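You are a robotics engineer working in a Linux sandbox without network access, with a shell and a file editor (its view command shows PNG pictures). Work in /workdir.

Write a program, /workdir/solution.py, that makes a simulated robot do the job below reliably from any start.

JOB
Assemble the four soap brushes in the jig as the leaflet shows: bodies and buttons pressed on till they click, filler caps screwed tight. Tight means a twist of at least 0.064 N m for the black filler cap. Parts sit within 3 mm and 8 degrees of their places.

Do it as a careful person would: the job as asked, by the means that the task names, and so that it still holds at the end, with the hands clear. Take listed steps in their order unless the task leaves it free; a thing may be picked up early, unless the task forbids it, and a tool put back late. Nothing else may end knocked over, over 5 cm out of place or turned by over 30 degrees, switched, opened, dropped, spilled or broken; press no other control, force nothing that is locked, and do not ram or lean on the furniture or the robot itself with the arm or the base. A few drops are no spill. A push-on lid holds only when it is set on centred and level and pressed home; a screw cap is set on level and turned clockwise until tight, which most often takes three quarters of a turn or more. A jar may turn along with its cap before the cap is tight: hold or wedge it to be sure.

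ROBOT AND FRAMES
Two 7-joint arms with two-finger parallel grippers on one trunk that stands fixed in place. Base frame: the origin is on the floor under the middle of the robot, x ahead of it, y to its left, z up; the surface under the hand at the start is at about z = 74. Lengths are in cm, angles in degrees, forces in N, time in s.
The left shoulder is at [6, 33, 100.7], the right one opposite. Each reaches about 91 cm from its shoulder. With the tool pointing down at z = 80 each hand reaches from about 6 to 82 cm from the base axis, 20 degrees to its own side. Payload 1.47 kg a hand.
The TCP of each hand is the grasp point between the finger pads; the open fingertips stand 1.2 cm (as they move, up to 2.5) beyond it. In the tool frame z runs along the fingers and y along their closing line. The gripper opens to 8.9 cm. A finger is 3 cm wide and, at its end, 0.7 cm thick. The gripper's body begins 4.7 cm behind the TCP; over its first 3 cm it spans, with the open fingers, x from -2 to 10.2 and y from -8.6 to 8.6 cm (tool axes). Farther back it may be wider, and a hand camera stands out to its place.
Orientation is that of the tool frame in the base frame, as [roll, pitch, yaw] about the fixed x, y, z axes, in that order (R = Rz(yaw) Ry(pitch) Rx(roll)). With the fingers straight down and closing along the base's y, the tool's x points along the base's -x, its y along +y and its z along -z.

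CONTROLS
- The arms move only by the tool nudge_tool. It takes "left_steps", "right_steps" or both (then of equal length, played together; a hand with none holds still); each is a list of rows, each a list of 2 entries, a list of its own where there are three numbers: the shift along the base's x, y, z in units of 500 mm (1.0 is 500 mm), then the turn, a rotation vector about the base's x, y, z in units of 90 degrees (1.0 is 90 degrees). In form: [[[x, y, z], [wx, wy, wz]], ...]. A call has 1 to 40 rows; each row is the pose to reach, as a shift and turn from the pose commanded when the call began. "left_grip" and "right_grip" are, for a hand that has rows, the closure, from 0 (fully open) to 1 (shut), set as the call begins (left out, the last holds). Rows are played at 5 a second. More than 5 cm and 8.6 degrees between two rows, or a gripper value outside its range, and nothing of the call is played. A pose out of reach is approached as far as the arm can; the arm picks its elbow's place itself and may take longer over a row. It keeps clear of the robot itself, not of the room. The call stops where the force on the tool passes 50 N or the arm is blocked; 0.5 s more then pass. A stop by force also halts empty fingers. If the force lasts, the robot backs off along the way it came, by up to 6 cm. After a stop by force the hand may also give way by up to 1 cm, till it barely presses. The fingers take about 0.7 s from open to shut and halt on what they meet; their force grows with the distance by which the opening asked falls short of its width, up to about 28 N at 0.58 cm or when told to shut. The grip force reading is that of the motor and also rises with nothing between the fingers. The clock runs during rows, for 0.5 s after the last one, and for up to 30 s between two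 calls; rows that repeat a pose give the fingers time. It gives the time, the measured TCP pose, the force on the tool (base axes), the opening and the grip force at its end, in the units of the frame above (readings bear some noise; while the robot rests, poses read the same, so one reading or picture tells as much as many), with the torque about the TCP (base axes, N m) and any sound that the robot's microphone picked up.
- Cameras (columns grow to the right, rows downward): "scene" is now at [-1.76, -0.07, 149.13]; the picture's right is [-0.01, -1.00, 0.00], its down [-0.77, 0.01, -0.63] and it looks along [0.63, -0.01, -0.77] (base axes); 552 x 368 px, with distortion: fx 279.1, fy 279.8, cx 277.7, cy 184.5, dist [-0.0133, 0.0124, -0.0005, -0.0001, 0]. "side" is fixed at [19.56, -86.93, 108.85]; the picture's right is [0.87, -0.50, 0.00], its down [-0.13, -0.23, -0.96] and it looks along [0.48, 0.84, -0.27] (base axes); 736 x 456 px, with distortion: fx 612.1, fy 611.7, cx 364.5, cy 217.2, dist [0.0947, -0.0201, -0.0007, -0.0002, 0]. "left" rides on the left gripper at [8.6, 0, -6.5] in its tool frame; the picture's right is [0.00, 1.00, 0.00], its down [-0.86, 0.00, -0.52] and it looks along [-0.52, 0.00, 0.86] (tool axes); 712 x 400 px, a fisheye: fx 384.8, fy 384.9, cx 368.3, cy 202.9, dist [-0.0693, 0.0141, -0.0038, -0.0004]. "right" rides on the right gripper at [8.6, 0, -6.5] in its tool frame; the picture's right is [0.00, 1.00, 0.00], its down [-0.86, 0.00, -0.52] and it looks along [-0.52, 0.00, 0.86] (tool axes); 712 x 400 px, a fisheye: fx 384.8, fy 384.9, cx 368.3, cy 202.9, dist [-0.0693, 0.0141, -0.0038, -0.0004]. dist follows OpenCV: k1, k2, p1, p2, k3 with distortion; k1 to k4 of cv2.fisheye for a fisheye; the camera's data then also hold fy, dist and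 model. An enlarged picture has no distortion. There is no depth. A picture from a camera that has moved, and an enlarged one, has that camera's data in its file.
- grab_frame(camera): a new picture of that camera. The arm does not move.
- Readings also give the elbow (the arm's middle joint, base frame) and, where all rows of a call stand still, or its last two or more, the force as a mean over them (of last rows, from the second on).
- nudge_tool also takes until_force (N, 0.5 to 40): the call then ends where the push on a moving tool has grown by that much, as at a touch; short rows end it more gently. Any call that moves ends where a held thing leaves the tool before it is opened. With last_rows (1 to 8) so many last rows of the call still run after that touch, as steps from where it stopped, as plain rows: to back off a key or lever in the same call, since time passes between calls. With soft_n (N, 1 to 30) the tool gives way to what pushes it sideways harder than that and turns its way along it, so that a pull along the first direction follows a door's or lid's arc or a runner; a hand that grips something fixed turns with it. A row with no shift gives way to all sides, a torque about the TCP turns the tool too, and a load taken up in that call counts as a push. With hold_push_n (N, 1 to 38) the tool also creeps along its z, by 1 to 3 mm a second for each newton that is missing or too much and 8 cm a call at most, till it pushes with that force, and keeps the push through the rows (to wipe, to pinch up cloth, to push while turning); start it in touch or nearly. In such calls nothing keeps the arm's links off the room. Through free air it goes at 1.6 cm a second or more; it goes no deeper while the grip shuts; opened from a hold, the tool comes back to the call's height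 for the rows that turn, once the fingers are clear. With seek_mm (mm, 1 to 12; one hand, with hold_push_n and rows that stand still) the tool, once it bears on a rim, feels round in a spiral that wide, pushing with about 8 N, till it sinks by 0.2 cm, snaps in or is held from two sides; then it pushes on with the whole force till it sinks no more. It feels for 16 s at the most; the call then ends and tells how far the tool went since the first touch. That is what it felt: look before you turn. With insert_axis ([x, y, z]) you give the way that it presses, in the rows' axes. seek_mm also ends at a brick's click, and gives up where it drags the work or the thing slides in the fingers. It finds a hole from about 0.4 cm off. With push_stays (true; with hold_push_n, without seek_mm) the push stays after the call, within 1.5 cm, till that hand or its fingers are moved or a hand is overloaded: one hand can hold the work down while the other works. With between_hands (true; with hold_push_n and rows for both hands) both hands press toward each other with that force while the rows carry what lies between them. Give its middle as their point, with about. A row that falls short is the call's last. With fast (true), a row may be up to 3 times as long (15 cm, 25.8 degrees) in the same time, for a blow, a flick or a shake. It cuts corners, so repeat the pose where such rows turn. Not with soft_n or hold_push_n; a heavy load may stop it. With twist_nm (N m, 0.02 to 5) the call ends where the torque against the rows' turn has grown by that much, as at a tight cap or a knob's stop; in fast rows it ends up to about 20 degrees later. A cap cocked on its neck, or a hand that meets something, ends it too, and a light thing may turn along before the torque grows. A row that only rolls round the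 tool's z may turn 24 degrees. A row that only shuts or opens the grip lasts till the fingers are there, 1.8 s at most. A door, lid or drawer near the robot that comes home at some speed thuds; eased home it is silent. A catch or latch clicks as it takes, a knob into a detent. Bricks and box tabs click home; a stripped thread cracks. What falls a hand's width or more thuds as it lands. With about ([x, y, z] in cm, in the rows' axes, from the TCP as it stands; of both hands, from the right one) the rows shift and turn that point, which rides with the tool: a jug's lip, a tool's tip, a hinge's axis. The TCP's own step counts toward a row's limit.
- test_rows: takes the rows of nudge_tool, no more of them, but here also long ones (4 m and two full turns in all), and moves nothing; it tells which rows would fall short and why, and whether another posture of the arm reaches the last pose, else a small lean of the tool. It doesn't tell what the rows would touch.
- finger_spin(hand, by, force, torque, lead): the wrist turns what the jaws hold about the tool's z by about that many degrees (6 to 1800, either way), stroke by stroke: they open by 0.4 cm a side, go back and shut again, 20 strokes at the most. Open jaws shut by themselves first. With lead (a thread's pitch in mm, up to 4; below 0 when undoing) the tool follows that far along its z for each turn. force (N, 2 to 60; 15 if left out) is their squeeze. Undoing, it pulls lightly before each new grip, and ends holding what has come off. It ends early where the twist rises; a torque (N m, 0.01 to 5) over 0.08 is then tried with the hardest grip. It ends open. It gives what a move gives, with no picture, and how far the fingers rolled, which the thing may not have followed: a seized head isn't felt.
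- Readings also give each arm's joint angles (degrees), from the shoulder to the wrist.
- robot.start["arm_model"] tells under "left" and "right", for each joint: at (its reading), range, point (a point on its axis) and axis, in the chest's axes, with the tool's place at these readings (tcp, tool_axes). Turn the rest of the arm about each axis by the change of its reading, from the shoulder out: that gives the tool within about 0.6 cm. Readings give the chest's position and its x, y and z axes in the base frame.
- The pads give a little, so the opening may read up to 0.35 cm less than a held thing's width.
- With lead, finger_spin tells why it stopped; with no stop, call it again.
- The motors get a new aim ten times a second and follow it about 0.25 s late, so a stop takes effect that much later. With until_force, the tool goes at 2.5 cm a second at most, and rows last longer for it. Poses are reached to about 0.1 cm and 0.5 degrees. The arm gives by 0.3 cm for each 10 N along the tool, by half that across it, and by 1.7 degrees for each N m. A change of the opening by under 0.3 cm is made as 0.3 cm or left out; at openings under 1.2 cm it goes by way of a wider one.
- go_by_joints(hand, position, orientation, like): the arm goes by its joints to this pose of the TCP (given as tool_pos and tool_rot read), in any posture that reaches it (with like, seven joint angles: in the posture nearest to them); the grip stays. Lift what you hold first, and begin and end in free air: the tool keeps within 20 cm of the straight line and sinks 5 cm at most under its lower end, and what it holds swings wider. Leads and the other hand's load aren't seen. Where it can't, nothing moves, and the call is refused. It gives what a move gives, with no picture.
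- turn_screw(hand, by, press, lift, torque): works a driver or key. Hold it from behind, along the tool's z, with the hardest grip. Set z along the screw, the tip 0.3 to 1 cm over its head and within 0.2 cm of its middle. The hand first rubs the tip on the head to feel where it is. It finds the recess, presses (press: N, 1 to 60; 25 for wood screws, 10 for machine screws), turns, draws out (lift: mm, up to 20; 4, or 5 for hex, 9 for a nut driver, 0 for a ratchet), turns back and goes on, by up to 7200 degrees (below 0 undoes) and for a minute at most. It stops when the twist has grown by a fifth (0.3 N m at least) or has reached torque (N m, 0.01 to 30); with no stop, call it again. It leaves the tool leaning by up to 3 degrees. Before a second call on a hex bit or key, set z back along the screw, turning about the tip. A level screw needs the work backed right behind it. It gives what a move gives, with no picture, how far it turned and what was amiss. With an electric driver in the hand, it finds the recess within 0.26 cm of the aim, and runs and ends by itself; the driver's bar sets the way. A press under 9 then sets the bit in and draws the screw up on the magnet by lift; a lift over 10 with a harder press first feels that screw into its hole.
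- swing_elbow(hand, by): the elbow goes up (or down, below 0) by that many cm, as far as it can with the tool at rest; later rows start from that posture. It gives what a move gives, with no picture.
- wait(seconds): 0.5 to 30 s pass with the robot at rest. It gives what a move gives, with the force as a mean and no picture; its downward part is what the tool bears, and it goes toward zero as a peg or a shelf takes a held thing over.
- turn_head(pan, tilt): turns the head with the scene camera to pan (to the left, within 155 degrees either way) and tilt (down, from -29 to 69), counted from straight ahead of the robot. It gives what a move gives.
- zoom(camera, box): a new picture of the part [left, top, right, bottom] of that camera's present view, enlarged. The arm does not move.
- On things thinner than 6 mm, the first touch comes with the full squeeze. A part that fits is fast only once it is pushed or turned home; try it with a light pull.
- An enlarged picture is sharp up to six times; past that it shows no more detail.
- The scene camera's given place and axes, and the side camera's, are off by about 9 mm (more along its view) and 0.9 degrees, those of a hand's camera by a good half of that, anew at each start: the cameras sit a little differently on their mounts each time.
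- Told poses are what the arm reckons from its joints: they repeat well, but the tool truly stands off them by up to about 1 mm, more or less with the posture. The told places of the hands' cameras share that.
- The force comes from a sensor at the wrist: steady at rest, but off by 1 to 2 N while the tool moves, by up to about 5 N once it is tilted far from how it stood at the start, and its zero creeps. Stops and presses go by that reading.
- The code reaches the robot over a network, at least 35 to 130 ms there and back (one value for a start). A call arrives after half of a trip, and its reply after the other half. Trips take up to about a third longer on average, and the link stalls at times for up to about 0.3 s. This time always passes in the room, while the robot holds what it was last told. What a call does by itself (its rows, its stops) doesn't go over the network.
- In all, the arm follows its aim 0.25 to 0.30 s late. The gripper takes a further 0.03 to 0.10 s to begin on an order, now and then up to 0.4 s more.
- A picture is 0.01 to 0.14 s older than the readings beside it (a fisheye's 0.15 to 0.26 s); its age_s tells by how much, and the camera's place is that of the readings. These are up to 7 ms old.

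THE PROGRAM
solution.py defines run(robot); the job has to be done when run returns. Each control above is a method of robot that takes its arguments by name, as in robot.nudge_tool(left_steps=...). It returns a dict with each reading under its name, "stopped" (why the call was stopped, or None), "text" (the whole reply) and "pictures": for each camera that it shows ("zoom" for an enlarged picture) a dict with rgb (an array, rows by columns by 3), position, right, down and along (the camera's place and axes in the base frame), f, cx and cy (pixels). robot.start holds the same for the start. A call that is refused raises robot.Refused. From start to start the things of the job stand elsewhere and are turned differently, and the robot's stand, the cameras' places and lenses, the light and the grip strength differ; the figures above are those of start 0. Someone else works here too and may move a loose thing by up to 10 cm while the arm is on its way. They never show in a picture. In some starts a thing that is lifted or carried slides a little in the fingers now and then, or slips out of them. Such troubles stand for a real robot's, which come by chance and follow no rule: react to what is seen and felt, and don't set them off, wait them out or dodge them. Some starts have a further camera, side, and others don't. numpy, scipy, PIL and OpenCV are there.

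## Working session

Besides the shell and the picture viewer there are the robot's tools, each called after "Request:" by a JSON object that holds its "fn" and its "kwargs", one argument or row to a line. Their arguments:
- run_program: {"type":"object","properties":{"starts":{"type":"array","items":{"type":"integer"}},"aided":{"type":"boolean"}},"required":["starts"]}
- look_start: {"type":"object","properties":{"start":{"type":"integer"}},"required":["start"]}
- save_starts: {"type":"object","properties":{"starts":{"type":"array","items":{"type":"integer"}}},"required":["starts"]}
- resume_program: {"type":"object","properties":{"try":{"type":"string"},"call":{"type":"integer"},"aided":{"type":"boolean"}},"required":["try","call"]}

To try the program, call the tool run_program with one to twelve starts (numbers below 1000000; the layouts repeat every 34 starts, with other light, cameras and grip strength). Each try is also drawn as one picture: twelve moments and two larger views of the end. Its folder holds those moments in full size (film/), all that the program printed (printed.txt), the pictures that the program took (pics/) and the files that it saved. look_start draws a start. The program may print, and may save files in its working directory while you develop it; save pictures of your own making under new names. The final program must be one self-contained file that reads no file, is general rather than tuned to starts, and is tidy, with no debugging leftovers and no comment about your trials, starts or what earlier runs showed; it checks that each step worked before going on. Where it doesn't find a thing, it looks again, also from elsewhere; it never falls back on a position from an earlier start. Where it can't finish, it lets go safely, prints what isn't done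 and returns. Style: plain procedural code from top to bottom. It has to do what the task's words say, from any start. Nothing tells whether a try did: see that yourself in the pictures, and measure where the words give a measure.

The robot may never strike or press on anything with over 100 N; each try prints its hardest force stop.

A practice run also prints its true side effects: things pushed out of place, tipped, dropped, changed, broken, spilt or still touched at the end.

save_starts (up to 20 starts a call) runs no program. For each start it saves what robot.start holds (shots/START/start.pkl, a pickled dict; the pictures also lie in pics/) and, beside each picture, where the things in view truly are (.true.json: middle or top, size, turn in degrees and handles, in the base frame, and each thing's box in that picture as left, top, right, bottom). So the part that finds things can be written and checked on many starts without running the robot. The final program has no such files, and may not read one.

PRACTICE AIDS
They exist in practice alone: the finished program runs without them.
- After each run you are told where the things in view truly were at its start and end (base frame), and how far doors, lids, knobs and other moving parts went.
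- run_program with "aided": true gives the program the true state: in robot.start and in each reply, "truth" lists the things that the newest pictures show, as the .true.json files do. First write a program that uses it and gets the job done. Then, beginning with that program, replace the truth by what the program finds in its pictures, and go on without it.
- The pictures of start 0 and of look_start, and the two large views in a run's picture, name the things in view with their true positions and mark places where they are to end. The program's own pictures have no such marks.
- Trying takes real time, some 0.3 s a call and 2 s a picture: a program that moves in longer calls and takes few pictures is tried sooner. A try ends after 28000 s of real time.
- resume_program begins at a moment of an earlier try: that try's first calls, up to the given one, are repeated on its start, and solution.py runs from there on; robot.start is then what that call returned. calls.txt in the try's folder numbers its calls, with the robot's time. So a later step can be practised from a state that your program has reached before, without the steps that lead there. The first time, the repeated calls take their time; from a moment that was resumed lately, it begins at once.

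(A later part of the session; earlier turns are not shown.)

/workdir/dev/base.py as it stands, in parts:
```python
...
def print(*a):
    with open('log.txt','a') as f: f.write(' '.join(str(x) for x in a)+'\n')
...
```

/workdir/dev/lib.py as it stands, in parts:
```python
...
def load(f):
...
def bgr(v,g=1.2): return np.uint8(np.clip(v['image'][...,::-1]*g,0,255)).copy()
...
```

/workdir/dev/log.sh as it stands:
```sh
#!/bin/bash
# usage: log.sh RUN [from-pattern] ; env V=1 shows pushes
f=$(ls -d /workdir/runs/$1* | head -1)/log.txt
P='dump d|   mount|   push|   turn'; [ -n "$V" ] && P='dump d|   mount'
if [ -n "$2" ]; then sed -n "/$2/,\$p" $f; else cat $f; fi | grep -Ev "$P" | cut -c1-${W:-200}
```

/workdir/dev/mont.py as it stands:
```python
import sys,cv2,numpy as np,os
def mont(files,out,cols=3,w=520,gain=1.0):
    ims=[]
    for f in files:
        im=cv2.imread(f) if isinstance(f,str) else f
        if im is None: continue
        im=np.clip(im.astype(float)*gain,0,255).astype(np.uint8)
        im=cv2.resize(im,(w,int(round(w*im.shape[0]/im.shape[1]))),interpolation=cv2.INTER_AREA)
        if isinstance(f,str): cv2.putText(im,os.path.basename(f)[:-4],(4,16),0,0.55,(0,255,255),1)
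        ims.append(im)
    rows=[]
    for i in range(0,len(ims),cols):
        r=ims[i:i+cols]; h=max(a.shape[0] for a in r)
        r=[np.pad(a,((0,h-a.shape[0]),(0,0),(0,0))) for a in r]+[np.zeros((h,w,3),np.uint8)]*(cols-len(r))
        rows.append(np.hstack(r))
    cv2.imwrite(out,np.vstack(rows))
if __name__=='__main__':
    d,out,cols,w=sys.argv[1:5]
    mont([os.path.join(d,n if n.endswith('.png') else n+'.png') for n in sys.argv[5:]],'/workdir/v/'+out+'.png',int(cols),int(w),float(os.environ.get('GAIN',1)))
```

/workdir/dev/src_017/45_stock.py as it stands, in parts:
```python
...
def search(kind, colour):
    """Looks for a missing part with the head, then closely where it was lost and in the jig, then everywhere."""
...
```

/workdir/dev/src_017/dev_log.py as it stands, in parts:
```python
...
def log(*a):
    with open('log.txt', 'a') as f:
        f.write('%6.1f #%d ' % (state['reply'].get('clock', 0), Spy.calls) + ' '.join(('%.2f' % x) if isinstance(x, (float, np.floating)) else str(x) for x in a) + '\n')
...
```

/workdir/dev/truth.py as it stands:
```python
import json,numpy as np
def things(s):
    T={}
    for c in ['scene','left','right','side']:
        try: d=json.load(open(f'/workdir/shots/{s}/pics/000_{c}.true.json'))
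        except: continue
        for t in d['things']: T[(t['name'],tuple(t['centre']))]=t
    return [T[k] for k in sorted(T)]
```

View /workdir/runs/017_start16/pics/010_zoom.png

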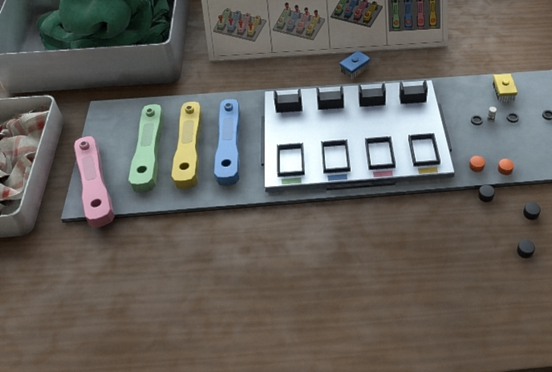

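```bash
cd /workdir && cat dev/lib.py; ls shots | tr '\n' ' '; W=170 dev/log.sh 017_start18 "CHECKPOINT body3" | grep -E "CHECKP|PLAN|hover|in hand|support|peck|seated|pressed|RESULT|SET|CARRY|LOST|NOT|locate|survey" | head -70
```

```text
import sys,glob,os,pickle,time; sys.path.insert(0,'/workdir/dev')
from mont import mont
from truth import things
for _f in sorted(glob.glob('/workdir/src/[0-9]*.py')): exec(compile(open(_f).read(),_f,'exec'))
np.set_printoptions(precision=2, suppress=True, linewidth=200)
def log(*a): pass
def load(f):
    d=pickle.load(open(f,'rb'))
    for v in d['views']: v['image']=cv2.imdecode(v['image'],1).astype(np.float32)*v['white']
    for p in d['state'].get('parts',[]): p.setdefault('measured',False); p['colour']=ROUND.get(p['kind'],p['colour'])
    if 'part' in d: d['part']['colour']=ROUND.get(d['part']['kind'],d['part']['colour'])
    state.update(d['state']); state.setdefault('busy',None)
    state['ground']=height_map([carried(state['bench'],b) for b in (MAT,PLATE)])
    state['lowest ground']=cv2.erode(state['ground'],np.ones((9,9)))
    return d
def bgr(v,g=1.2): return np.uint8(np.clip(v['image'][...,::-1]*g,0,255)).copy()
def overlay(v,shape,pose,im=None,col=(0,0,255),crop=None,size=400):
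    im=bgr(v) if im is None else im
    pts,px,n,w=visible_edges(v,shape,pose)
    if crop:
        c=project(v,crop[0]); s=size/2/(crop[1]*magnification(v,crop[0]))
        M=np.float32([[s,0,size/2-s*c[0]],[0,s,size/2-s*c[1]]]); im=cv2.warpAffine(im,M,(size,size),flags=cv2.INTER_CUBIC); px=px*s+M[:,2]
    for q in px: cv2.circle(im,(int(round(q[0]*16)),int(round(q[1]*16))),16,col,-1,cv2.LINE_AA,4)
    return im
def desc(pose):
    return '%s tilt %.1f dir %.0f yaw %.1f'%(pose[:3,3],angle_between(pose[:3,2],UP),heading(pose[:3,2]),heading(pose[:3,0]))
0 1 10 11 12 13 14 15 16 17 18 19 2 20 21 22 23 3 4 5 6 7 8 9  497.1 #330 CHECKPOINT body3 call 330 real 942 pics 80
 497.1 #330 PLAN body 3 left cost 3.59 True [59.79 39.83 75.86] tool 0.00 point [0.  0.  1.2] in tool [0.   0.   1.89]
 501.0 #332 hover body left [65.05 40.05 74.84] tilt 0.1 dir 0 yaw -177.7 moved [-0.03 -0.   -0.01] share 0.89 | err [-1.59 15.43 -3.34] true tilt 0 yaw 0.0
 513.7 #339 in hand [58.02 10.16 82.39] tilt 0.8 dir 178 yaw -0.3 moved [-0.07 -0.06 -0.06] share 0.84 | err [ 1.95 -1.17  4.27] true tilt 0 yaw -1.0
 513.7 #339 support [56.03  4.67 76.  ] tilt 0.0 dir -52 yaw 0.0 moved [ 0.05  0.06 -0.  ] share 0.88 | err [-0.07  0.07 -0.1 ] true tilt 0 yaw 0.0
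 523.5 #349 peck body (0, 0) height 0.03 gave way [ 0.04 -0.01]
 531.2 #357 seated? [56.13  4.59 78.19] tilt 0.6 dir 166 yaw 0.0 off [ 0.05 -0.06 -0.01] share 0.89 | err [ 0.07 -6.71  0.04] true tilt 0 yaw -1.0
 544.0 #366 pressed left 22 [-2.   2.  19.5] height 0.02 False | body [61.4, 11.3, 79.6] tilt 0 yaw -1.0
 545.5 #368 pressed left 32 [-3.   3.1 25.5] height -0.10 True | body [61.4, 11.3, 79.6] tilt 0 yaw -1.0
 548.3 #370 RESULT body 3 True
 553.4 #374 survey [('pad', 0), ('body', 0), ('plunger', 5), ('button', 4), ('cap', 8)]
 553.4 #374 CHECKPOINT plunger0 call 374 real 1067 pics 85
 553.4 #374 PLAN plunger 0 left cost 1.35 True [ 64.07 -14.32  76.06] tool 15.00 point [0.  0.  1.8] in tool [-0.6   0.    2.11]
 564.3 #377 hover plunger left [ 64.07 -14.36  74.86] tilt 0.0 dir -48 yaw -44.5 moved [ 0.   -0.04 -0.  ] share 0.77 | err [-0.03 -0.06 -0.04] true tilt 0 yaw 179.0
 573.8 #383 in hand [52.14 25.45 81.7 ] tilt 0.6 dir -35 yaw -14.9 moved [-0.03 -0.01  0.05] share 0.71 | err [ 0.05 -0.06  0.  ] true tilt 2 yaw -169.0
 573.8 #383 support [55.89 24.39 78.2 ] tilt 0.0 dir 129 yaw -0.1 moved [-0.09 -0.02 -0.  ] share 0.85 | err [-0.06 -0.02  0.  ] true tilt 0 yaw 0.0
 579.3 #389 peck plunger (0, 0) height 1.20 gave way [-0.02 -0.02]
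 587.2 #398 seated? [55.87 24.35 79.13] tilt 0.5 dir -173 yaw -15.0 off [-0.   -0.01  0.02] share 0.85 | err [-0.04 -0.05  0.03] true tilt 2 yaw -169.0
 596.0 #408 pressed left 22 [-0.4  0.3 13.7] height -0.07 False | plunger [56.0, 24.3, 79.8] tilt 1 yaw -169.0
 600.8 #414 pressed left 32 [-1.3 -0.2 31.2] height -0.13 True | plunger [56.1, 24.3, 79.8] tilt 0 yaw -169.0
 603.6 #416 RESULT plunger 0 True
 603.6 #416 CHECKPOINT plunger1 call 416 real 1171 pics 88
 603.6 #416 PLAN plunger 1 left cost 1.28 True [ 61.07 -18.12  76.06] tool 15.00 point [0.  0.  1.8] in tool [-0.6   0.    2.11]
 610.7 #418 hover plunger left [ 61.08 -18.12  74.86] tilt 0.0 dir -36 yaw -36.5 moved [ 0.02 -0.   -0.  ] share 0.84 | err [-0.02 -0.02 -0.04] true tilt 0 yaw -12.0
 620.0 #424 in hand [52.05 18.85 81.57] tilt 0.8 dir -14 yaw -15.2 moved [-0.02 -0.01 -0.04] share 0.72 | err [-0.03 -0.05 -0.03] true tilt 0 yaw 9.0
 620.0 #424 support [55.87 17.62 78.2 ] tilt 0.0 dir 121 yaw 0.3 moved [-0.12 -0.2  -0.  ] share 0.86 | err [-0.08 -0.15  0.  ] true tilt 0 yaw 1.0
 627.1 #432 peck plunger (0, 0) height 1.17 gave way [0.05 0.01]
 634.8 #441 seated? [55.91 17.61 79.14] tilt 0.0 dir -165 yaw -15.0 off [ 0.   -0.03 -0.06] share 0.87 | err [-0.09 -0.09 -0.06] true tilt 0 yaw 9.0
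 644.9 #452 pressed left 22 [-1.3  0.2 17.9] height -0.11 True | plunger [56.0, 17.7, 79.8] tilt 1 yaw 9.0
 647.7 #454 RESULT plunger 1 True
 647.7 #454 CHECKPOINT plunger2 call 454 real 1261 pics 91
 647.7 #454 PLAN plunger 2 right cost 0.57 True [ 52.14 -32.25  75.16] tool 0.00 point [0.  0.  1.8] in tool [0.   0.   1.93]
 659.9 #459 hover plunger right [ 52.12 -32.16  73.96] tilt 0.0 dir 20 yaw -90.1 moved [-0.02  0.08  0.  ] share 0.89 | err [-0.08  0.04 -0.04] true tilt 0 yaw -161.0
 669.2 #465 in hand [53.23  8.34 81.66] tilt 0.1 dir 94 yaw 45.2 moved [-0.02 -0.02  0.04] share 0.67 | err [-0.07 -0.06 -0.04] true tilt 0 yaw -116.0
 669.2 #465 support [56.07 11.28 78.26] tilt 0.0 dir 50 yaw -0.4 moved [0.04 0.08 0.  ] share 0.83 | err [ 0.02 -0.05  0.06] true tilt 0 yaw -1.0
 677.0 #473 peck plunger (0, 0) height 1.16 gave way [0.05 0.03]
 684.1 #481 seated? [56.15 11.28 79.2 ] tilt 0.2 dir 103 yaw 45.1 off [ 0.02 -0.02 -0.05] share 0.91 | err [-0.05 -0.12 -0.  ] true tilt 0 yaw -116.0
 694.9 #492 pressed right 22 [-2.09 -2.09 16.8 ] height -0.11 True | plunger [56.1, 11.4, 79.8] tilt 0 yaw -116.0
 698.5 #494 RESULT plunger 2 True
 698.5 #494 CHECKPOINT plunger3 call 494 real 1359 pics 94
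 698.5 #494 PLAN plunger 3 left cost 11.40 False [ 48.58 -19.81  74.56] tool 55.00 point [0.  0.  1.8] in tool [-1.2   0.    2.23]
 713.4 #499 hover plunger left [ 49.71 -19.88  74.56] tilt 90.0 dir 179 yaw -0.4 moved [-0.07 -0.06 -0.  ] share 0.77 | err [-0.09 -0.06 -0.04] true tilt 90 yaw 0.0
 718.6 #503 SET DOWN [43.12  2.4  74.01] tilt 5.0 dir 133 yaw -45.1 3.98
 736.2 #516 locate plunger white left [43.03  2.45 75.24] 3 -> [43.1   2.42 73.91] tilt 0.3 dir -25 yaw 12.8 share 0.87 | err [-0.1  -0.08 -0.09] true tilt 0 yaw 9.0
 744.4 #520 locate plunger white left [43.1   2.42 75.16] 1.70 -> [43.12  2.39 73.92] tilt 0.6 dir -2 yaw -9.7 share 0.87 | err [-0.07 -0.11 -0.08] true tilt 0 yaw 9.0
 744.4 #520 PLAN plunger 3 left cost 0.03 True [43.13  2.39 75.16] tool 0.00 point [0.  0.  1.8] in tool [0.   0.   1.93]
 751.5 #522 hover plunger left [43.1   2.41 73.96] tilt 0.0 dir -60 yaw -1.9 moved [-0.03  0.03 -0.  ] share 0.87 | err [-0.1  -0.09 -0.04] true tilt 0 yaw 9.0
 759.2 #528 in hand [52.54  6.59 81.57] tilt 0.9 dir -29 yaw -30.1 moved [-0.02 -0.01  0.01] share 0.69 | err [-0.04 -0.02 -0.03] true tilt 0 yaw 26.0
 759.2 #528 support [55.86  4.48 78.21] tilt 0.0 dir 153 yaw 0.4 moved [-0.12 -0.14 -0.  ] share 0.91 | err [-0.09 -6.78  0.01] true tilt 0 yaw 0.0
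 764.1 #533 peck plunger (0, 0) height 1.44 gave way [ 0.06 -0.02]
 766.3 #536 in hand [52.47  6.6  81.55] tilt 0.7 dir -12 yaw -30.1 moved [-0.   -0.   -0.07] share 0.72 | err [-0.01 -0.   -0.05] true tilt 1 yaw 26.0
 766.3 #536 support [54.91  4.55 78.21] tilt 0.0 dir 8 yaw 0.2 moved [-1.07 -0.06  0.  ] share 0.61 | err [-1.04 -6.73  0.01] true tilt 0 yaw 0.0
 769.5 #539 peck plunger (0, 0) height 2.35 gave way [ 0.15 -0.1 ]
 773.9 #544 peck plunger (0.16, 0) height 2.31 gave way [ 0.22 -0.11]
 777.4 #548 peck plunger (-0.16, 0) height 2.32 gave way [ 0.21 -0.12]
 781.7 #553 peck plunger (0, 0.14) height 2.26 gave way [ 0.17 -0.17]
 786.1 #558 peck plunger (0, -0.14) height 2.26 gave way [0.25 0.01]
 788.4 #560 CARRY stopped fell short [-0.35  0.18 -0.72] [  8.7  20.4  22.5 113.3 -10.5  47.1   7.1]
 789.8 #562 in hand [52.38  6.67 81.35] tilt 2.6 dir -28 yaw -29.9 moved [-0.06  0.    0.02] share 0.65 | err [ 0.03 -0.05 -0.05] true tilt 4 yaw 26.0
 789.8 #562 support [55.99  4.66 78.21] tilt 0.0 dir -177 yaw -0.1 moved [ 0.01  0.04 -0.  ] share 0.17 | err [ 0.04 -6.65  0.01] true tilt 0 yaw 0.0
 793.0 #565 peck plunger (0, 0) height 2.07 gave way [ 0.17 -0.01]
 796.6 #569 peck plunger (0.16, 0) height 2.05 gave way [ 0.1  -0.01]
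 801.7 #575 peck plunger (-0.16, 0) height 2.00 gave way [0.16 0.01]
 806.0 #580 peck plunger (0, 0.14) height 1.97 gave way [ 0.04 -0.03]
 811.1 #586 peck plunger (0, -0.14) height 2.00 gave way [0.15 0.1 ]
 814.7 #590 peck plunger (0.32, 0) height 1.98 gave way [-0.03 -0.1 ]
 820.7 #597 peck plunger (-0.32, 0) height 2.00 gave way [ 0.13 -0.16]
 821.5 #598 SET DOWN [43.06  2.46 73.97] tilt 0.9 dir 136 yaw -45.2 0.53
 824.6 #599 CARRY stopped fell short [-0.42  0.04 -0.6 ] [ 13.7  19.1  24.9 131.3 -15.3  27.8   5.2]
 841.8 #616 locate plunger white left [43.17  2.46 75.15] 3 -> [42.9   2.8  73.98] tilt 0.2 dir -23 yaw -179.2 share 0.88 | err [ 0.   -0.   -0.02] true tilt 0 yaw 12.0
```

```bash
cd /workdir && W=170 dev/log.sh 017_start18 "#598 SET DOWN" | grep -E "CHECKP|PLAN|hover|in hand|support|peck|seated|pressed|RESULT|SET|CARRY|LOST|NOT|locate|survey" | head -50; V=1 W=150 dev/log.sh 017_start18 "#528 in hand" | head -20; ls runs/017_start18/film
```

```text
 821.5 #598 SET DOWN [43.06  2.46 73.97] tilt 0.9 dir 136 yaw -45.2 0.53
 824.6 #599 CARRY stopped fell short [-0.42  0.04 -0.6 ] [ 13.7  19.1  24.9 131.3 -15.3  27.8   5.2]
 841.8 #616 locate plunger white left [43.17  2.46 75.15] 3 -> [42.9   2.8  73.98] tilt 0.2 dir -23 yaw -179.2 share 0.88 | err [ 0.   -0.   -0.02] true tilt 0 yaw 12.0
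 849.9 #620 locate plunger white left [42.9   2.8  75.16] 1.70 -> [42.89  2.81 73.95] tilt 0.4 dir -15 yaw -156.2 share 0.89 | err [ 0.    0.   -0.05] true tilt 0 yaw 12.
 849.9 #620 PLAN plunger 3 left cost 0.02 True [42.9   2.8  75.16] tool 0.00 point [0.  0.  1.8] in tool [0.   0.   1.93]
 856.9 #622 hover plunger left [42.86  2.8  73.96] tilt 0.0 dir -59 yaw -15.4 moved [-0.04 -0.01 -0.  ] share 0.87 | err [-0.04 -0.   -0.04] true tilt 0 yaw 12.0
 864.6 #628 in hand [52.54  6.62 81.59] tilt 0.7 dir -44 yaw -30.1 moved [-0.02 -0.01  0.01] share 0.66 | err [-0.05  0.01 -0.01] true tilt 0 yaw 27.0
 864.6 #628 support [56.53  4.36 78.21] tilt 0.0 dir 176 yaw -0.1 moved [ 0.55 -0.26 -0.  ] share 0.17 | err [ 0.58 -6.86  0.01] true tilt 0 yaw 0.0
 870.2 #634 peck plunger (0, 0) height 0.91 gave way [ 0.   -0.05]
 875.6 #640 seated? [55.97  4.52 78.98] tilt 0.1 dir -159 yaw -30.0 off [-0.02 -0.05 -0.21] share 0.84 | err [-0.04 -0.08 -0.02] true tilt 0 yaw 27.0
 883.8 #649 pressed left 22 [-1.5  0.5 16.7] height 0.22 True | plunger [56.0, 4.4, 80.2] tilt 0 yaw 27.0
 888.5 #655 pressed left 32 [-0.6  0.3 30.7] height 0.22 True | plunger [56.1, 4.4, 80.2] tilt 0 yaw 27.0
 890.8 #658 pressed left 42 [-3.5  2.  41.1] height 0.21 True | plunger [56.1, 4.3, 80.2] tilt 0 yaw 27.0
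 893.0 #660 RESULT plunger 3 True
 897.4 #664 survey [('pad', 1), ('body', 0), ('plunger', 1), ('button', 4), ('cap', 8)]
 897.4 #664 CHECKPOINT button0 call 664 real 1795 pics 112
 897.4 #664 PLAN button 0 left cost 1.34 True [58.67 -6.94 75.51] tool 0.00 point [0.   0.   0.65] in tool [0.   0.   2.11]
 908.0 #667 hover button left [58.68 -7.   74.86] tilt 0.0 dir 130 yaw -43.4 moved [ 0.01 -0.07 -0.  ] share 0.86 | err [-0.02 -0.1   0.01] true tilt 0 yaw 76.0
 917.2 #673 in hand [52.09 25.45 83.09] tilt 1.4 dir 165 yaw -15.0 moved [ 0.02 -0.02 -0.08] share 0.64 | err [-0.02 -0.04 -0.16] true tilt 0 yaw 109.0
 917.2 #673 support [55.98 24.38 78.61] tilt 0.0 dir 101 yaw -0.0 moved [-0.   -0.04  0.  ] share 0.82 | err [-0.12 -0.02 -0.09] true tilt 4 yaw -168.0
 925.7 #682 peck button (0, 0) height 0.09 gave way [ 0.02 -0.01]
 932.6 #690 seated? [55.97 24.32 80.09] tilt 0.7 dir 169 yaw -15.0 off [-0.05 -0.05 -0.07] share 0.92 | err [-0.04 -0.08 -0.16] true tilt 0 yaw 109.0
 932.6 #690 RESULT button 0 True
 932.6 #690 CHECKPOINT button1 call 690 real 1874 pics 115
 932.6 #690 PLAN button 1 left cost 2.80 True [49.12 -4.35 75.2 ] tool 13.92 point [0.   0.   0.65] in tool [1.2  0.   2.23]
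 940.3 #692 hover button left [49.45 -4.35 74.7 ] tilt 38.9 dir -180 yaw -179.8 moved [-0.08  0.    0.  ] share 0.89 | err [ 0.04 -0.05  0.  ] true tilt 34 yaw 87.0
 948.6 #698 in hand [52.11 18.88 83.12] tilt 1.8 dir -18 yaw -14.9 moved [-0.02 -0.01 -0.08] share 0.87 | err [ 0.03 -0.03 -0.13] true tilt 5 yaw 73.0
 948.6 #698 support [56.04 17.62 78.61] tilt 0.0 dir 87 yaw -0.0 moved [ 0.05 -0.2  -0.  ] share 0.87 | err [-0.06  0.02 -0.09] true tilt 1 yaw 9.0
 956.3 #706 peck button (0, 0) height 0.14 gave way [ 0.07 -0.01]
 963.2 #714 seated? [56.1  17.57 80.23] tilt 1.1 dir 160 yaw -15.0 off [-0.02 -0.03  0.06] share 0.93 | err [-0.02 -0.03 -0.12] true tilt 0 yaw 73.0
 971.6 #723 pressed left 22 [-2.   1.7 19.3] height 0.00 False | button [56.2, 17.5, 80.9] tilt 0 yaw 73.0
 972.4 #724 pressed left 32 [-2.6  2.6 21.5] height -0.08 True | button [56.1, 17.6, 80.8] tilt 0 yaw 73.0
 975.1 #726 RESULT button 1 True
 975.1 #726 CHECKPOINT button2 call 726 real 1973 pics 118
 975.1 #726 PLAN button 2 right cost 2.30 True [ 63.08 -24.39  75.51] tool 5.00 point [0.   0.   0.65] in tool [-0.9   0.    2.11]
 986.7 #731 hover button right [ 63.08 -24.43  74.86] tilt 0.0 dir 96 yaw -52.5 moved [ 0.   -0.05 -0.  ] share 0.93 | err [ 14.08 -12.93   0.31] true tilt 33 yaw -162.0
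 996.4 #737 in hand [52.57  9.2  83.18] tilt 0.8 dir -157 yaw 30.0 moved [ 0.02 -0.02 -0.03] share 0.57 | err [-3.44 -8.6   2.93] true tilt 0 yaw 72.0
 996.4 #737 support [55.81 11.26 78.66] tilt 0.0 dir 172 yaw 0.1 moved [-0.22  0.06  0.  ] share 0.83 | err [-0.09 -0.04 -0.04] true tilt 5 yaw -116.0
1005.2 #747 peck button (0, 0) height 0.07 gave way [0.12 0.01]
1012.2 #754 seated? [55.94 11.22 80.24] tilt 0.7 dir -146 yaw 30.2 off [ 0.01 -0.04 -0.02] share 0.94 | err [-0.07 -6.58 -0.01] true tilt 0 yaw 72.0
1020.0 #762 pressed right 22 [-1.  -0.8 13.7] height 0.03 False | button [56.0, 17.8, 80.9] tilt 0 yaw 72.0
1021.5 #764 pressed right 32 [-1.9 -2.1 19.3] height -0.06 True | button [56.0, 17.8, 80.9] tilt 0 yaw 72.0
1024.3 #766 RESULT button 2 True
1024.3 #766 CHECKPOINT button3 call 766 real 2088 pics 121
1024.3 #766 PLAN button 3 right cost 3.24 True [ 49.1  -11.51  75.17] tool 32.58 point [0.   0.   0.65] in tool [-0.6   0.    2.23]
1029.6 #768 hover button right [ 49.42 -11.55  74.65] tilt 37.6 dir -178 yaw -178.5 moved [-0.08 -0.06  0.  ] share 0.89 | err [ 0.02 -0.06 -0.03] true tilt 33 yaw -162.0
1038.0 #774 in hand [52.59  2.63 83.18] tilt 1.2 dir 41 yaw 29.8 moved [ 0.   -0.02 -0.02] share 0.64 | err [ 0.    0.04 -0.07] true tilt 5 yaw -129.0
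1038.0 #774 support [55.99  4.49 78.66] tilt 0.0 dir -50 yaw 0.1 moved [-0.05 -0.11  0.  ] share 0.17 | err [ 0.09 -6.91 -0.04] true tilt 4 yaw -116.0
1046.1 #783 peck button (0, 0) height -0.34 gave way [0.02 0.04]
1049.8 #787 seated? [56.13  4.56 78.99] tilt 0.8 dir -142 yaw 30.1 off [ 0.07 -0.08 -1.22] share 0.83 | err [ 0.12 -0.04 -0.06] true tilt 0 yaw -128.0
 759.2 #528 in hand [52.54  6.59 81.57] tilt 0.9 dir -29 yaw -30.1 moved [-0.02 -0.01  0.01] share 0.69 | err [-0.04 -0.02 -0.03] true tilt 0 yaw 26.0
 759.2 #528 support [55.86  4.48 78.21] tilt 0.0 dir 153 yaw 0.4 moved [-0.12 -0.14 -0.  ] share 0.91 | err [-0.09 -6.78  0.01] true tilt 0 yaw 0.0
 760.9 #529   above | plunger [55.9, 4.5, 81.7] tilt 1 yaw 26.0
 760.9 #529      push [55.86  4.54 84.29] [-0.  0. -0.] room 1.02 False
 761.7 #530      push [55.84  4.49 84.06] [-0.1 -0.1  0.1] room 0.79 False
 762.5 #531      push [55.84  4.53 83.86] [ 0.  -0.1  0.1] room 0.59 False
 763.2 #532      push [55.87  4.5  83.82] [-0.3  0.1  2.6] room 0.55 False
 764.1 #533      push [55.88  4.49 83.81] [-0.8  0.5  3.4] room 0.54 False
 764.1 #533 peck plunger (0, 0) height 1.44 gave way [ 0.06 -0.02]
 766.3 #536 in hand [52.47  6.6  81.55] tilt 0.7 dir -12 yaw -30.1 moved [-0.   -0.   -0.07] share 0.72 | err [-0.01 -0.   -0.05] true tilt 1 yaw 26.0
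 766.3 #536 support [54.91  4.55 78.21] tilt 0.0 dir 8 yaw 0.2 moved [-1.07 -0.06  0.  ] share 0.61 | err [-1.04 -6.73  0.01] true tilt 0 yaw 0.0
 768.0 #537   above | plunger [55.0, 4.5, 82.2] tilt 0 yaw 26.0
 768.0 #537      push [54.9   4.55 84.82] [-0.  0.  0.] room 1.47 False
 768.8 #538      push [54.94  4.52 84.81] [-0.98  1.    3.5 ] room 1.46 False
 769.5 #539      push [54.99  4.5  84.8 ] [-0.37  0.79  3.41] room 1.45 False
 769.5 #539 peck plunger (0, 0) height 2.35 gave way [ 0.15 -0.1 ]
 771.5 #541   above | plunger [55.2, 4.5, 82.2] tilt 1 yaw 26.0
 771.5 #541      push [55.07  4.48 84.79] [0. 0. 0.] room 1.44 False
 772.3 #542      push [55.12  4.43 84.77] [0.33 0.59 2.51] room 1.42 False
 773.1 #543      push [55.15  4.43 84.77] [0.75 0.28 2.31] room 1.42 False
00_0s.png
01_35s.png
02_100s.png
03_155s.png
04_228s.png
05_362s.png
06_501s.png
07_768s.png
08_904s.png
09_1056s.png
10_1307s.png
11_1486s.png
```

View /workdir/runs/017_start18/film.png

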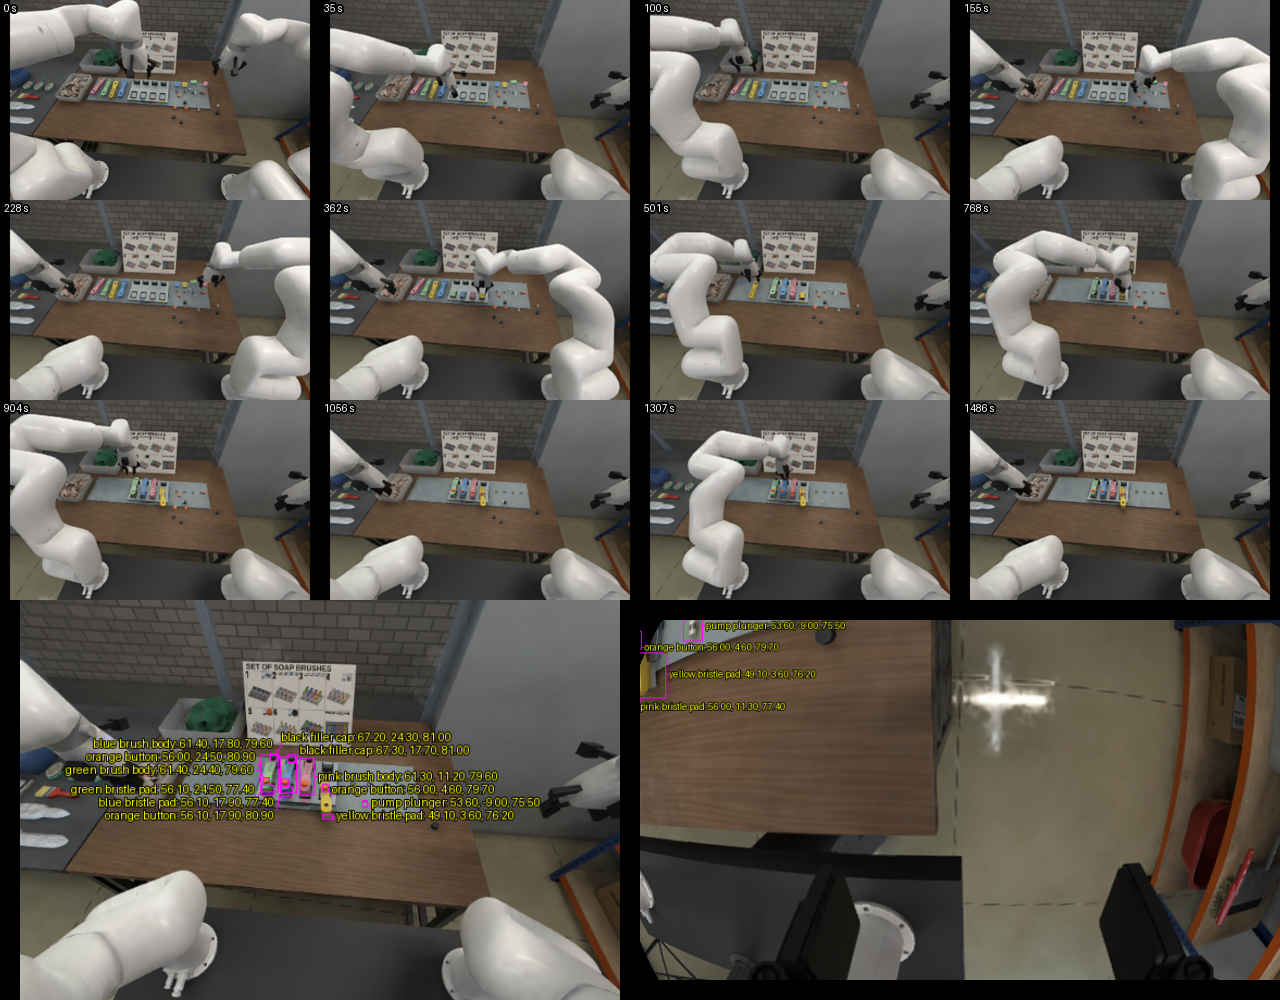

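```bash
cd /workdir && python - <<'EOF'
import glob,re,collections,numpy as np
P=collections.defaultdict(list);S=collections.defaultdict(list);H=collections.defaultdict(list);HV=collections.defaultdict(list);SE=collections.defaultdict(list)
for f in glob.glob('runs/01[57]_start*/log.txt'):
    kind=None
    for l in open(f):
        m=re.search(r'CHECKPOINT (\D+)\d',l)
        if m: kind=m[1]
        m=re.search(r'peck (\w+) \(0, 0\) height (\S+)',l)
        if m: P[m[1]].append(float(m[2]))
        for pat,D in (('support',S),('in hand \[',H),('hover',HV),('seated\?',SE)):
            m=re.search(pat+r'.* share (\S+)',l)
            if m: D[kind].append(float(m[1]))
for n,D in (('peck',P),('support',S),('in hand',H),('hover',HV),('seated',SE)):
    for k,v in D.items():
        v=np.sort(v); print(n,k,len(v),v[:7],np.median(v),v[-7:] if n=='peck' else '')
EOF
for s in 8 20; do W=160 dev/log.sh 017_start$s "CHECKPOINT cap0" | grep -E "CHECKP|PLAN|RESULT|SET|LOST|NOT|survey" | head -20; grep -E "locate cap|survey \[" runs/017_start$s/log.txt | cut -c8-160 | head -24; done
```

```text
peck pad 94 [-0.17 -0.16 -0.16 -0.15 -0.14 -0.13 -0.13] -0.02 [0.07 0.07 0.13 0.13 0.14 0.26 0.54]
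peck body 92 [-0.04 -0.02 -0.02 -0.02 -0.01 -0.01 -0.01] 0.05 [0.09 0.09 0.11 0.11 0.11 0.12 0.12]
peck plunger 100 [0.91 0.99 1.02 1.03 1.04 1.04 1.06] 1.25 [1.5  1.5  1.51 1.53 1.55 2.07 2.35]
peck button 94 [-0.34 -0.03 -0.03 -0.02 -0.01  0.    0.  ] 0.07 [0.17 0.18 0.19 0.77 0.81 0.82 0.83]
peck cap 90 [-0.29  0.1   0.19  0.43  0.43  0.47  0.49] 0.56 [0.67 0.68 0.69 0.69 0.71 0.73 0.74]
support body 92 [0.6  0.63 0.7  0.71 0.72 0.72 0.72] 0.81 
support plunger 100 [0.17 0.17 0.61 0.77 0.8  0.81 0.81] 0.87 
support button 94 [0.17 0.79 0.79 0.81 0.82 0.82 0.82] 0.87 
support cap 90 [0.15 0.17 0.19 0.27 0.29 0.82 0.85] 0.895 
in hand pad 94 [0.42 0.55 0.58 0.58 0.61 0.61 0.63] 0.73 
in hand body 92 [0.67 0.69 0.7  0.72 0.72 0.72 0.72] 0.79 
in hand plunger 100 [0.38 0.45 0.46 0.52 0.55 0.59 0.59] 0.71 
in hand button 94 [0.39 0.46 0.47 0.53 0.54 0.54 0.56] 0.82 
in hand cap 90 [0.51 0.54 0.55 0.55 0.56 0.57 0.57] 0.81 
hover pad 102 [0.02 0.09 0.54 0.55 0.69 0.74 0.75] 0.85 
hover body 100 [0.12 0.16 0.63 0.74 0.74 0.75 0.75] 0.84 
hover plunger 114 [0.01 0.73 0.73 0.74 0.75 0.75 0.75] 0.87 
hover button 109 [0.53 0.61 0.61 0.62 0.62 0.63 0.63] 0.91 
hover cap 123 [0.72 0.75 0.75 0.76 0.76 0.76 0.76] 0.83 
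seated pad 94 [0.55 0.73 0.76 0.77 0.78 0.8  0.8 ] 0.9 
seated body 93 [0.75 0.79 0.79 0.79 0.81 0.81 0.81] 0.85 
seated plunger 93 [0.84 0.85 0.86 0.86 0.87 0.87 0.87] 0.91 
seated button 95 [0.42 0.49 0.49 0.53 0.83 0.84 0.86] 0.93 
seated cap 128 [0.06 0.1  0.11 0.13 0.13 0.13 0.13] 0.81 
1654.4 #952 CHECKPOINT cap0 call 952 real 2801 pics 218
1654.4 #952 PLAN cap 0 left cost 4.17 True [ 48.37 -21.7   75.52] tool 5.00 point [0.  0.  0.7] in tool [0.   0.   2.11]
1779.6 #1021 RESULT cap 0 True
1779.6 #1021 CHECKPOINT cap1 call 1021 real 3099 pics 221
1779.6 #1021 PLAN cap 1 right cost 3.82 True [ 45.91 -34.29  75.52] tool 0.00 point [0.  0.  0.7] in tool [0.6  0.   2.11]
1901.4 #1090 RESULT cap 1 True
1901.4 #1090 CHECKPOINT cap2 call 1090 real 3382 pics 224
1901.4 #1090 PLAN cap 2 right cost 32.95 False [ 41.08 -12.63  74.62] tool 55.00 point [0.  0.  0.7] in tool [-1.2   0.    2.23]
1913.7 #1096 SET DOWN [38.38 -6.92 75.45] tilt 105.0 dir -120 yaw -119.8 26.30
1941.0 #1115 PLAN cap 2 left cost 18.35 False [39.05 -7.53 75.02] tool 15.00 point [0.  0.  0.7] in tool [-0.6   0.    2.11]
1963.0 #1124 SET DOWN [38.1  -3.22 74.42] tilt 25.1 dir -105 yaw -104.8 10.78
2001.3 #1145 PLAN cap 2 right cost 2.79 True [38.14 -3.29 74.62] tool 0.00 point [0.  0.  0.7] in tool [0.   0.   2.11]
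2115.3 #1210 RESULT cap 2 True
2115.3 #1210 CHECKPOINT cap3 call 1210 real 3792 pics 237
2120.2 #1214 survey [('pad', 0), ('body', 0), ('plunger', 0), ('button', 0), ('cap', 7)]
2520.7 #1380 NO PLAN cap 3 0
2526.4 #1384 survey [('pad', 0), ('body', 0), ('plunger', 0), ('button', 0), ('cap', 6)]
2898.7 #1538 NO PLAN cap 3 0
2898.7 #1538 RESULT cap 3 False
#41 survey [('pad', 4), ('body', 4), ('plunger', 10), ('button', 4), ('cap', 9)]
#73 locate cap black right [ 40.86 -12.45  74.62] 1.70 -> [ 41.1  -12.62  75.45] tilt 177.9 dir -141 yaw -61.1 share 0.88 | err [-0.02 -0.03  0.05] true 
#93 locate cap black right [ 48.36 -21.65  75.52] 1.70 -> [ 48.38 -21.7   74.85] tilt 0.7 dir -148 yaw -1.5 share 0.83 | err [ 7.27 -9.1   0.85] true til
#117 locate cap black right [ 46.11 -34.35  75.52] 1.70 -> [ 45.9  -34.28  74.88] tilt 0.4 dir -12 yaw -2.5 share 0.83 | err [  4.81 -21.69   0.88] true 
#125 locate cap black right [ 57.09 -32.11  75.52] 1.70 -> [ 57.06 -32.61  73.81] tilt 17.4 dir 17 yaw 176.7 share 0.05 | err [ 16.16 -19.95  -0.22] true
#127 locate cap black right [ 57.09 -32.11  75.52] 1.70 -> [ 57.06 -32.69  73.85] tilt 18.8 dir 29 yaw -56.2 share -0.01 | err [ 16.16 -19.98  -0.19] tru
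#135 locate cap black right [ 44.3  -33.66  74.62] 1.70 -> [ 44.62 -32.    73.86] tilt 98.9 dir 0 yaw -178.3 share 0.03 | err [  4.21 -19.4   -0.95] true
#137 locate cap black right [ 44.3  -33.66  74.62] 1.70 -> [ 45.88 -35.22  76.15] tilt 61.7 dir 88 yaw -0.1 share 0.37 | err [  4.81 -22.01   1.78] true 
#141 locate cap black right [ 57.07 -26.31  75.52] 1.70 -> [ 57.22 -27.21  73.88] tilt 25.6 dir 71 yaw -3.3 share 0.02 | err [ 16.21 -14.32  -0.18] true 
#143 locate cap black right [ 57.07 -26.31  75.52] 1.70 -> [ 57.55 -26.61  73.77] tilt 3.4 dir -178 yaw 180.0 share 0.00 | err [ 16.41 -14.01  -0.23] tru
#147 locate cap black right [ 58.01 -11.12  75.52] 1.70 -> [ 58.71 -10.81  76.6 ] tilt 98.6 dir 92 yaw -0.0 share 0.39 | err [17.58  2.48  1.79] true til
#149 locate cap black right [ 58.01 -11.12  75.52] 1.70 -> [ 59.66 -10.66  77.47] tilt 93.1 dir 90 yaw 0.2 share 0.27 | err [18.55  2.64  2.74] true tilt
#156 locate cap black left [61.89 48.65 74.62] 1.70 -> [62.88 48.06 75.09] tilt 81.4 dir -90 yaw 0.7 share -0.10 | err [21.77 59.97  0.49] true tilt 180 
#158 locate cap black left [61.89 48.65 74.62] 1.70 -> [60.76 48.27 75.03] tilt 67.3 dir 91 yaw -7.3 share -0.11 | err [19.65 61.51  0.6 ] true tilt 180 
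#255 survey [('pad', 0), ('body', 4), ('plunger', 7), ('button', 4), ('cap', 9)]
#260 locate cap black right [ 57.09 -32.11  75.52] 1.70 -> [ 57.05 -32.17  73.66] tilt 21.8 dir -20 yaw 178.0 share 0.02 | err [ 16.19 -19.66  -0.39] tru
#262 locate cap black right [ 57.09 -32.11  75.52] 1.70 -> [ 57.21 -32.17  73.67] tilt 16.3 dir -36 yaw 62.0 share -0.02 | err [ 16.26 -19.69  -0.36] tru
#269 locate cap black left [61.89 48.65 74.62] 1.70 -> [62.86 48.08 75.14] tilt 80.5 dir -90 yaw 0.9 share -0.09 | err [21.76 59.99  0.56] true tilt 180 
#271 locate cap black left [61.89 48.65 74.62] 1.70 -> [62.78 48.08 75.14] tilt 80.8 dir -90 yaw 0.5 share -0.14 | err [21.68 59.99  0.55] true tilt 180 
#278 locate cap black right [ 44.4  -33.46  74.62] 1.70 -> [ 45.15 -34.29  76.48] tilt 66.6 dir 0 yaw -5.1 share 0.36 | err [  4.69 -21.68   2.06] true t
#280 locate cap black right [ 44.4  -33.46  74.62] 1.70 -> [ 45.83 -35.22  76.16] tilt 63.1 dir 84 yaw 4.1 share 0.36 | err [  4.79 -21.99   1.77] true t
#284 locate cap black right [ 57.07 -26.31  75.52] 1.70 -> [ 57.23 -27.26  74.05] tilt 29.7 dir 72 yaw -57.5 share 0.03 | err [ 16.24 -14.34  -0.04] true
#286 locate cap black right [ 57.07 -26.31  75.52] 1.70 -> [ 57.06 -26.45  73.76] tilt 22.1 dir -15 yaw 174.2 share -0.02 | err [ 16.21 -13.92  -0.29] tr
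#290 locate cap black right [ 57.51 -11.12  75.52] 1.70 -> [ 58.61 -10.81  76.42] tilt 98.2 dir 93 yaw 0.9 share 0.39 | err [17.48  2.48  1.61] true tilt
1305.7 #825 CHECKPOINT cap0 call 825 real 2390 pics 184
1305.7 #825 PLAN cap 0 right cost 3.01 True [ 47.66 -22.87  75.53] tool 5.00 point [0.  0.  0.7] in tool [-0.6   0.    2.11]
1419.5 #891 RESULT cap 0 True
1419.5 #891 CHECKPOINT cap1 call 891 real 2656 pics 187
1419.5 #891 PLAN cap 1 right cost 3.66 True [ 35.93 -19.56  74.63] tool 5.00 point [0.  0.  0.7] in tool [0.9  0.   2.11]
1533.7 #958 RESULT cap 1 True
1533.7 #958 CHECKPOINT cap2 call 958 real 2939 pics 190
1533.7 #958 PLAN cap 2 right cost 5.94 True [ 43.89 -26.05  75.22] tool 9.68 point [0.  0.  0.7] in tool [1.2  0.   2.11]
1643.1 #1022 RESULT cap 2 True
1643.1 #1022 CHECKPOINT cap3 call 1022 real 3210 pics 193
1649.4 #1026 survey [('pad', 0), ('body', 0), ('plunger', 1), ('button', 0), ('cap', 5)]
1985.9 #1168 NO PLAN cap 3 0
1991.3 #1172 survey [('pad', 0), ('body', 0), ('plunger', 2), ('button', 0), ('cap', 6)]
2359.9 #1326 NO PLAN cap 3 0
2359.9 #1326 RESULT cap 3 False
#41 survey [('pad', 4), ('body', 4), ('plunger', 11), ('button', 5), ('cap', 8)]
#65 locate cap black right [ 48.93 -17.31  75.53] 1.70 -> [ 49.87 -17.62  75.35] tilt 12.1 dir 25 yaw -0.9 share 0.40 | err [2.4  5.35 0.44] true tilt 0 
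#67 locate cap black right [ 48.93 -17.31  75.53] 1.70 -> [ 50.   -17.15  76.61] tilt 27.4 dir -12 yaw -6.3 share 0.24 | err [2.71 5.69 1.63] true tilt 0
#71 locate cap black right [ 35.4  -19.37  74.63] 1.70 -> [ 35.92 -19.55  73.96] tilt 1.3 dir -50 yaw -16.4 share 0.87 | err [-7.87  6.54 -0.44] true til
#91 locate cap black right [ 43.5  -25.73  74.63] 1.70 -> [ 44.26 -26.06  74.62] tilt 31.6 dir 179 yaw -178.4 share 0.83 | err [0.09 0.05 0.12] true tilt
#127 locate cap black right [ 57.13 -20.4   75.53] 1.70 -> [ 57.41 -20.6   73.7 ] tilt 23.5 dir 86 yaw 58.8 share 0.10 | err [ 9.83  2.58 -1.25] true til
#129 locate cap black right [ 57.13 -20.4   75.53] 1.70 -> [ 57.37 -20.65  73.72] tilt 26.9 dir 82 yaw -4.3 share 0.01 | err [ 9.81  2.56 -1.26] true til
#133 locate cap black right [ 57.05 -37.09  75.53] 1.70 -> [ 56.99 -37.42  73.43] tilt 16.5 dir -7 yaw -178.3 share 0.02 | err [  9.59 -14.54  -1.5 ] tru
#135 locate cap black right [ 57.05 -37.09  75.53] 1.70 -> [ 57.71 -37.34  73.8 ] tilt 12.7 dir -161 yaw -171.9 share 0.03 | err [  9.96 -14.49  -1.11] t
#139 locate cap black right [ 57.04 -31.29  75.53] 1.70 -> [ 57.25 -32.16  73.83] tilt 25.4 dir 69 yaw -55.4 share 0.04 | err [ 9.76 -8.98 -1.14] true ti
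#141 locate cap black right [ 57.04 -31.29  75.53] 1.70 -> [ 57.33 -31.34  73.61] tilt 9.7 dir -60 yaw -177.4 share -0.01 | err [ 9.79 -8.54 -1.3 ] true 
#145 locate cap black right [ 44.   -19.36  74.63] 1.70 -> [ 43.29 -18.67  75.63] tilt 85.1 dir -0 yaw -108.5 share -0.11 | err [-3.61  4.23  0.09] true 
#147 locate cap black right [ 44.   -19.36  74.63] 1.70 -> [ 43.22 -18.89  75.23] tilt 91.5 dir -4 yaw -71.5 share -0.19 | err [-3.68  3.97 -0.39] true t
#238 survey [('pad', 0), ('body', 4), ('plunger', 12), ('button', 5), ('cap', 8)]
#243 locate cap black right [ 47.34 -22.71  75.53] 1.70 -> [ 47.64 -22.84  74.86] tilt 3.1 dir -64 yaw 13.1 share 0.82 | err [ 0.06  0.03 -0.04] true til
#247 locate cap black right [ 57.13 -20.4   75.53] 1.70 -> [ 57.42 -20.58  73.8 ] tilt 25.4 dir 82 yaw 49.3 share 0.10 | err [ 9.86  2.62 -1.16] true til
#249 locate cap black right [ 57.13 -20.4   75.53] 1.70 -> [ 57.61 -20.55  74.16] tilt 23.4 dir 100 yaw 56.7 share 0.01 | err [ 9.96  2.63 -0.79] true ti
#253 locate cap black right [ 57.05 -37.09  75.53] 1.70 -> [ 56.93 -37.36  73.51] tilt 20.1 dir -13 yaw -169.5 share 0.03 | err [  9.56 -14.51  -1.44] tr
#255 locate cap black right [ 57.05 -37.09  75.53] 1.70 -> [ 57.48 -37.62  73.67] tilt 9.7 dir 96 yaw 172.4 share -0.01 | err [  9.87 -14.6   -1.24] true
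#259 locate cap black right [ 56.94 -31.29  75.53] 1.70 -> [ 57.24 -32.23  73.8 ] tilt 27.5 dir 72 yaw -6.0 share 0.05 | err [ 9.74 -9.02 -1.18] true til
#261 locate cap black right [ 56.94 -31.29  75.53] 1.70 -> [ 57.57 -31.57  73.75] tilt 3.5 dir 166 yaw 173.7 share 0.02 | err [ 9.93 -8.66 -1.15] true ti
#265 locate cap black right [ 57.04 -25.49  75.53] 1.70 -> [ 57.27 -26.37  73.87] tilt 25.9 dir 71 yaw -5.4 share 0.04 | err [ 9.77 -3.18 -1.1 ] true til
#267 locate cap black right [ 57.04 -25.49  75.53] 1.70 -> [ 57.69 -25.69  73.78] tilt 12.3 dir -151 yaw -51.1 share 0.02 | err [ 9.96 -2.87 -1.13] true 
#412 survey [('pad', 0), ('body', 0), ('plunger', 4), ('button', 5), ('cap', 8)]<stdin>:10: SyntaxWarning: invalid escape sequence '\['
<stdin>:10: SyntaxWarning: invalid escape sequence '\?'
```

```bash
cd /workdir && ls runs/017_start20/*.pkl | grep -E "survey|_cap" | head -40 | xargs -n1 basename | tr '\n' ' '; echo; ls runs/017_start8/*survey* | xargs -n1 basename | tr '\n' ' '; cat dev/mont.py; cat > dev/x4.py <<'EOF'
exec(open('/workdir/dev/lib.py').read())
ims=[]
for f in sys.argv[1:]:
    d=load('/workdir/runs/'+f)
    for v in d['views']:
        im=bgr(v,1.3); s=460/im.shape[0]; ims.append(cv2.resize(im,None,fx=s,fy=s))
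W=max(i.shape[1] for i in ims); ims=[cv2.copyMakeBorder(i,0,0,0,W-i.shape[1],cv2.BORDER_CONSTANT) for i in ims]
if len(ims)%2: ims.append(0*ims[0])
cv2.imwrite('/tmp/v.png',np.vstack([np.hstack(ims[i:i+2]) for i in range(0,len(ims),2)]))
EOF
python dev/x4.py 017_start8/d001_survey.pkl 017_start20/d001_survey.pkl $(cd runs; ls 017_start20/d*_cap.pkl | head -1)
```

```text
c_cap0.pkl c_cap1.pkl c_cap2.pkl c_cap3.pkl d001_survey.pkl d002_survey.pkl d003_cap.pkl d004_cap.pkl d005_cap.pkl d006_cap.pkl d007_cap.pkl d008_cap.pkl d009_cap.pkl d010_cap.pkl d011_cap.pkl d012_cap.pkl d021_survey.pkl d022_survey.pkl d023_cap.pkl d024_cap.pkl d025_cap.pkl d026_cap.pkl d027_cap.pkl d028_cap.pkl d029_cap.pkl d030_cap.pkl d039_survey.pkl d040_survey.pkl d041_cap.pkl d042_cap.pkl d043_cap.pkl d044_cap.pkl d045_cap.pkl d046_cap.pkl d047_cap.pkl d048_cap.pkl d057_survey.pkl d058_survey.pkl d059_cap.pkl d060_cap.pkl 
d001_survey.pkl d002_survey.pkl d021_survey.pkl d022_survey.pkl d036_survey.pkl d037_survey.pkl d056_survey.pkl d057_survey.pkl d078_survey.pkl d079_survey.pkl d102_survey.pkl d103_survey.pkl d120_survey.pkl d121_survey.pkl d158_survey.pkl d159_survey.pkl import sys,cv2,numpy as np,os
def mont(files,out,cols=3,w=520,gain=1.0):
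    ims=[]
    for f in files:
        im=cv2.imread(f) if isinstance(f,str) else f
        if im is None: continue
        im=np.clip(im.astype(float)*gain,0,255).astype(np.uint8)
        im=cv2.resize(im,(w,int(round(w*im.shape[0]/im.shape[1]))),interpolation=cv2.INTER_AREA)
        if isinstance(f,str): cv2.putText(im,os.path.basename(f)[:-4],(4,16),0,0.55,(0,255,255),1)
        ims.append(im)
    rows=[]
    for i in range(0,len(ims),cols):
        r=ims[i:i+cols]; h=max(a.shape[0] for a in r)
        r=[np.pad(a,((0,h-a.shape[0]),(0,0),(0,0))) for a in r]+[np.zeros((h,w,3),np.uint8)]*(cols-len(r))
        rows.append(np.hstack(r))
    cv2.imwrite(out,np.vstack(rows))
if __name__=='__main__':
    d,out,cols,w=sys.argv[1:5]
    mont([os.path.join(d,n if n.endswith('.png') else n+'.png') for n in sys.argv[5:]],'/workdir/v/'+out+'.png',int(cols),int(w),float(os.environ.get('GAIN',1)))
```

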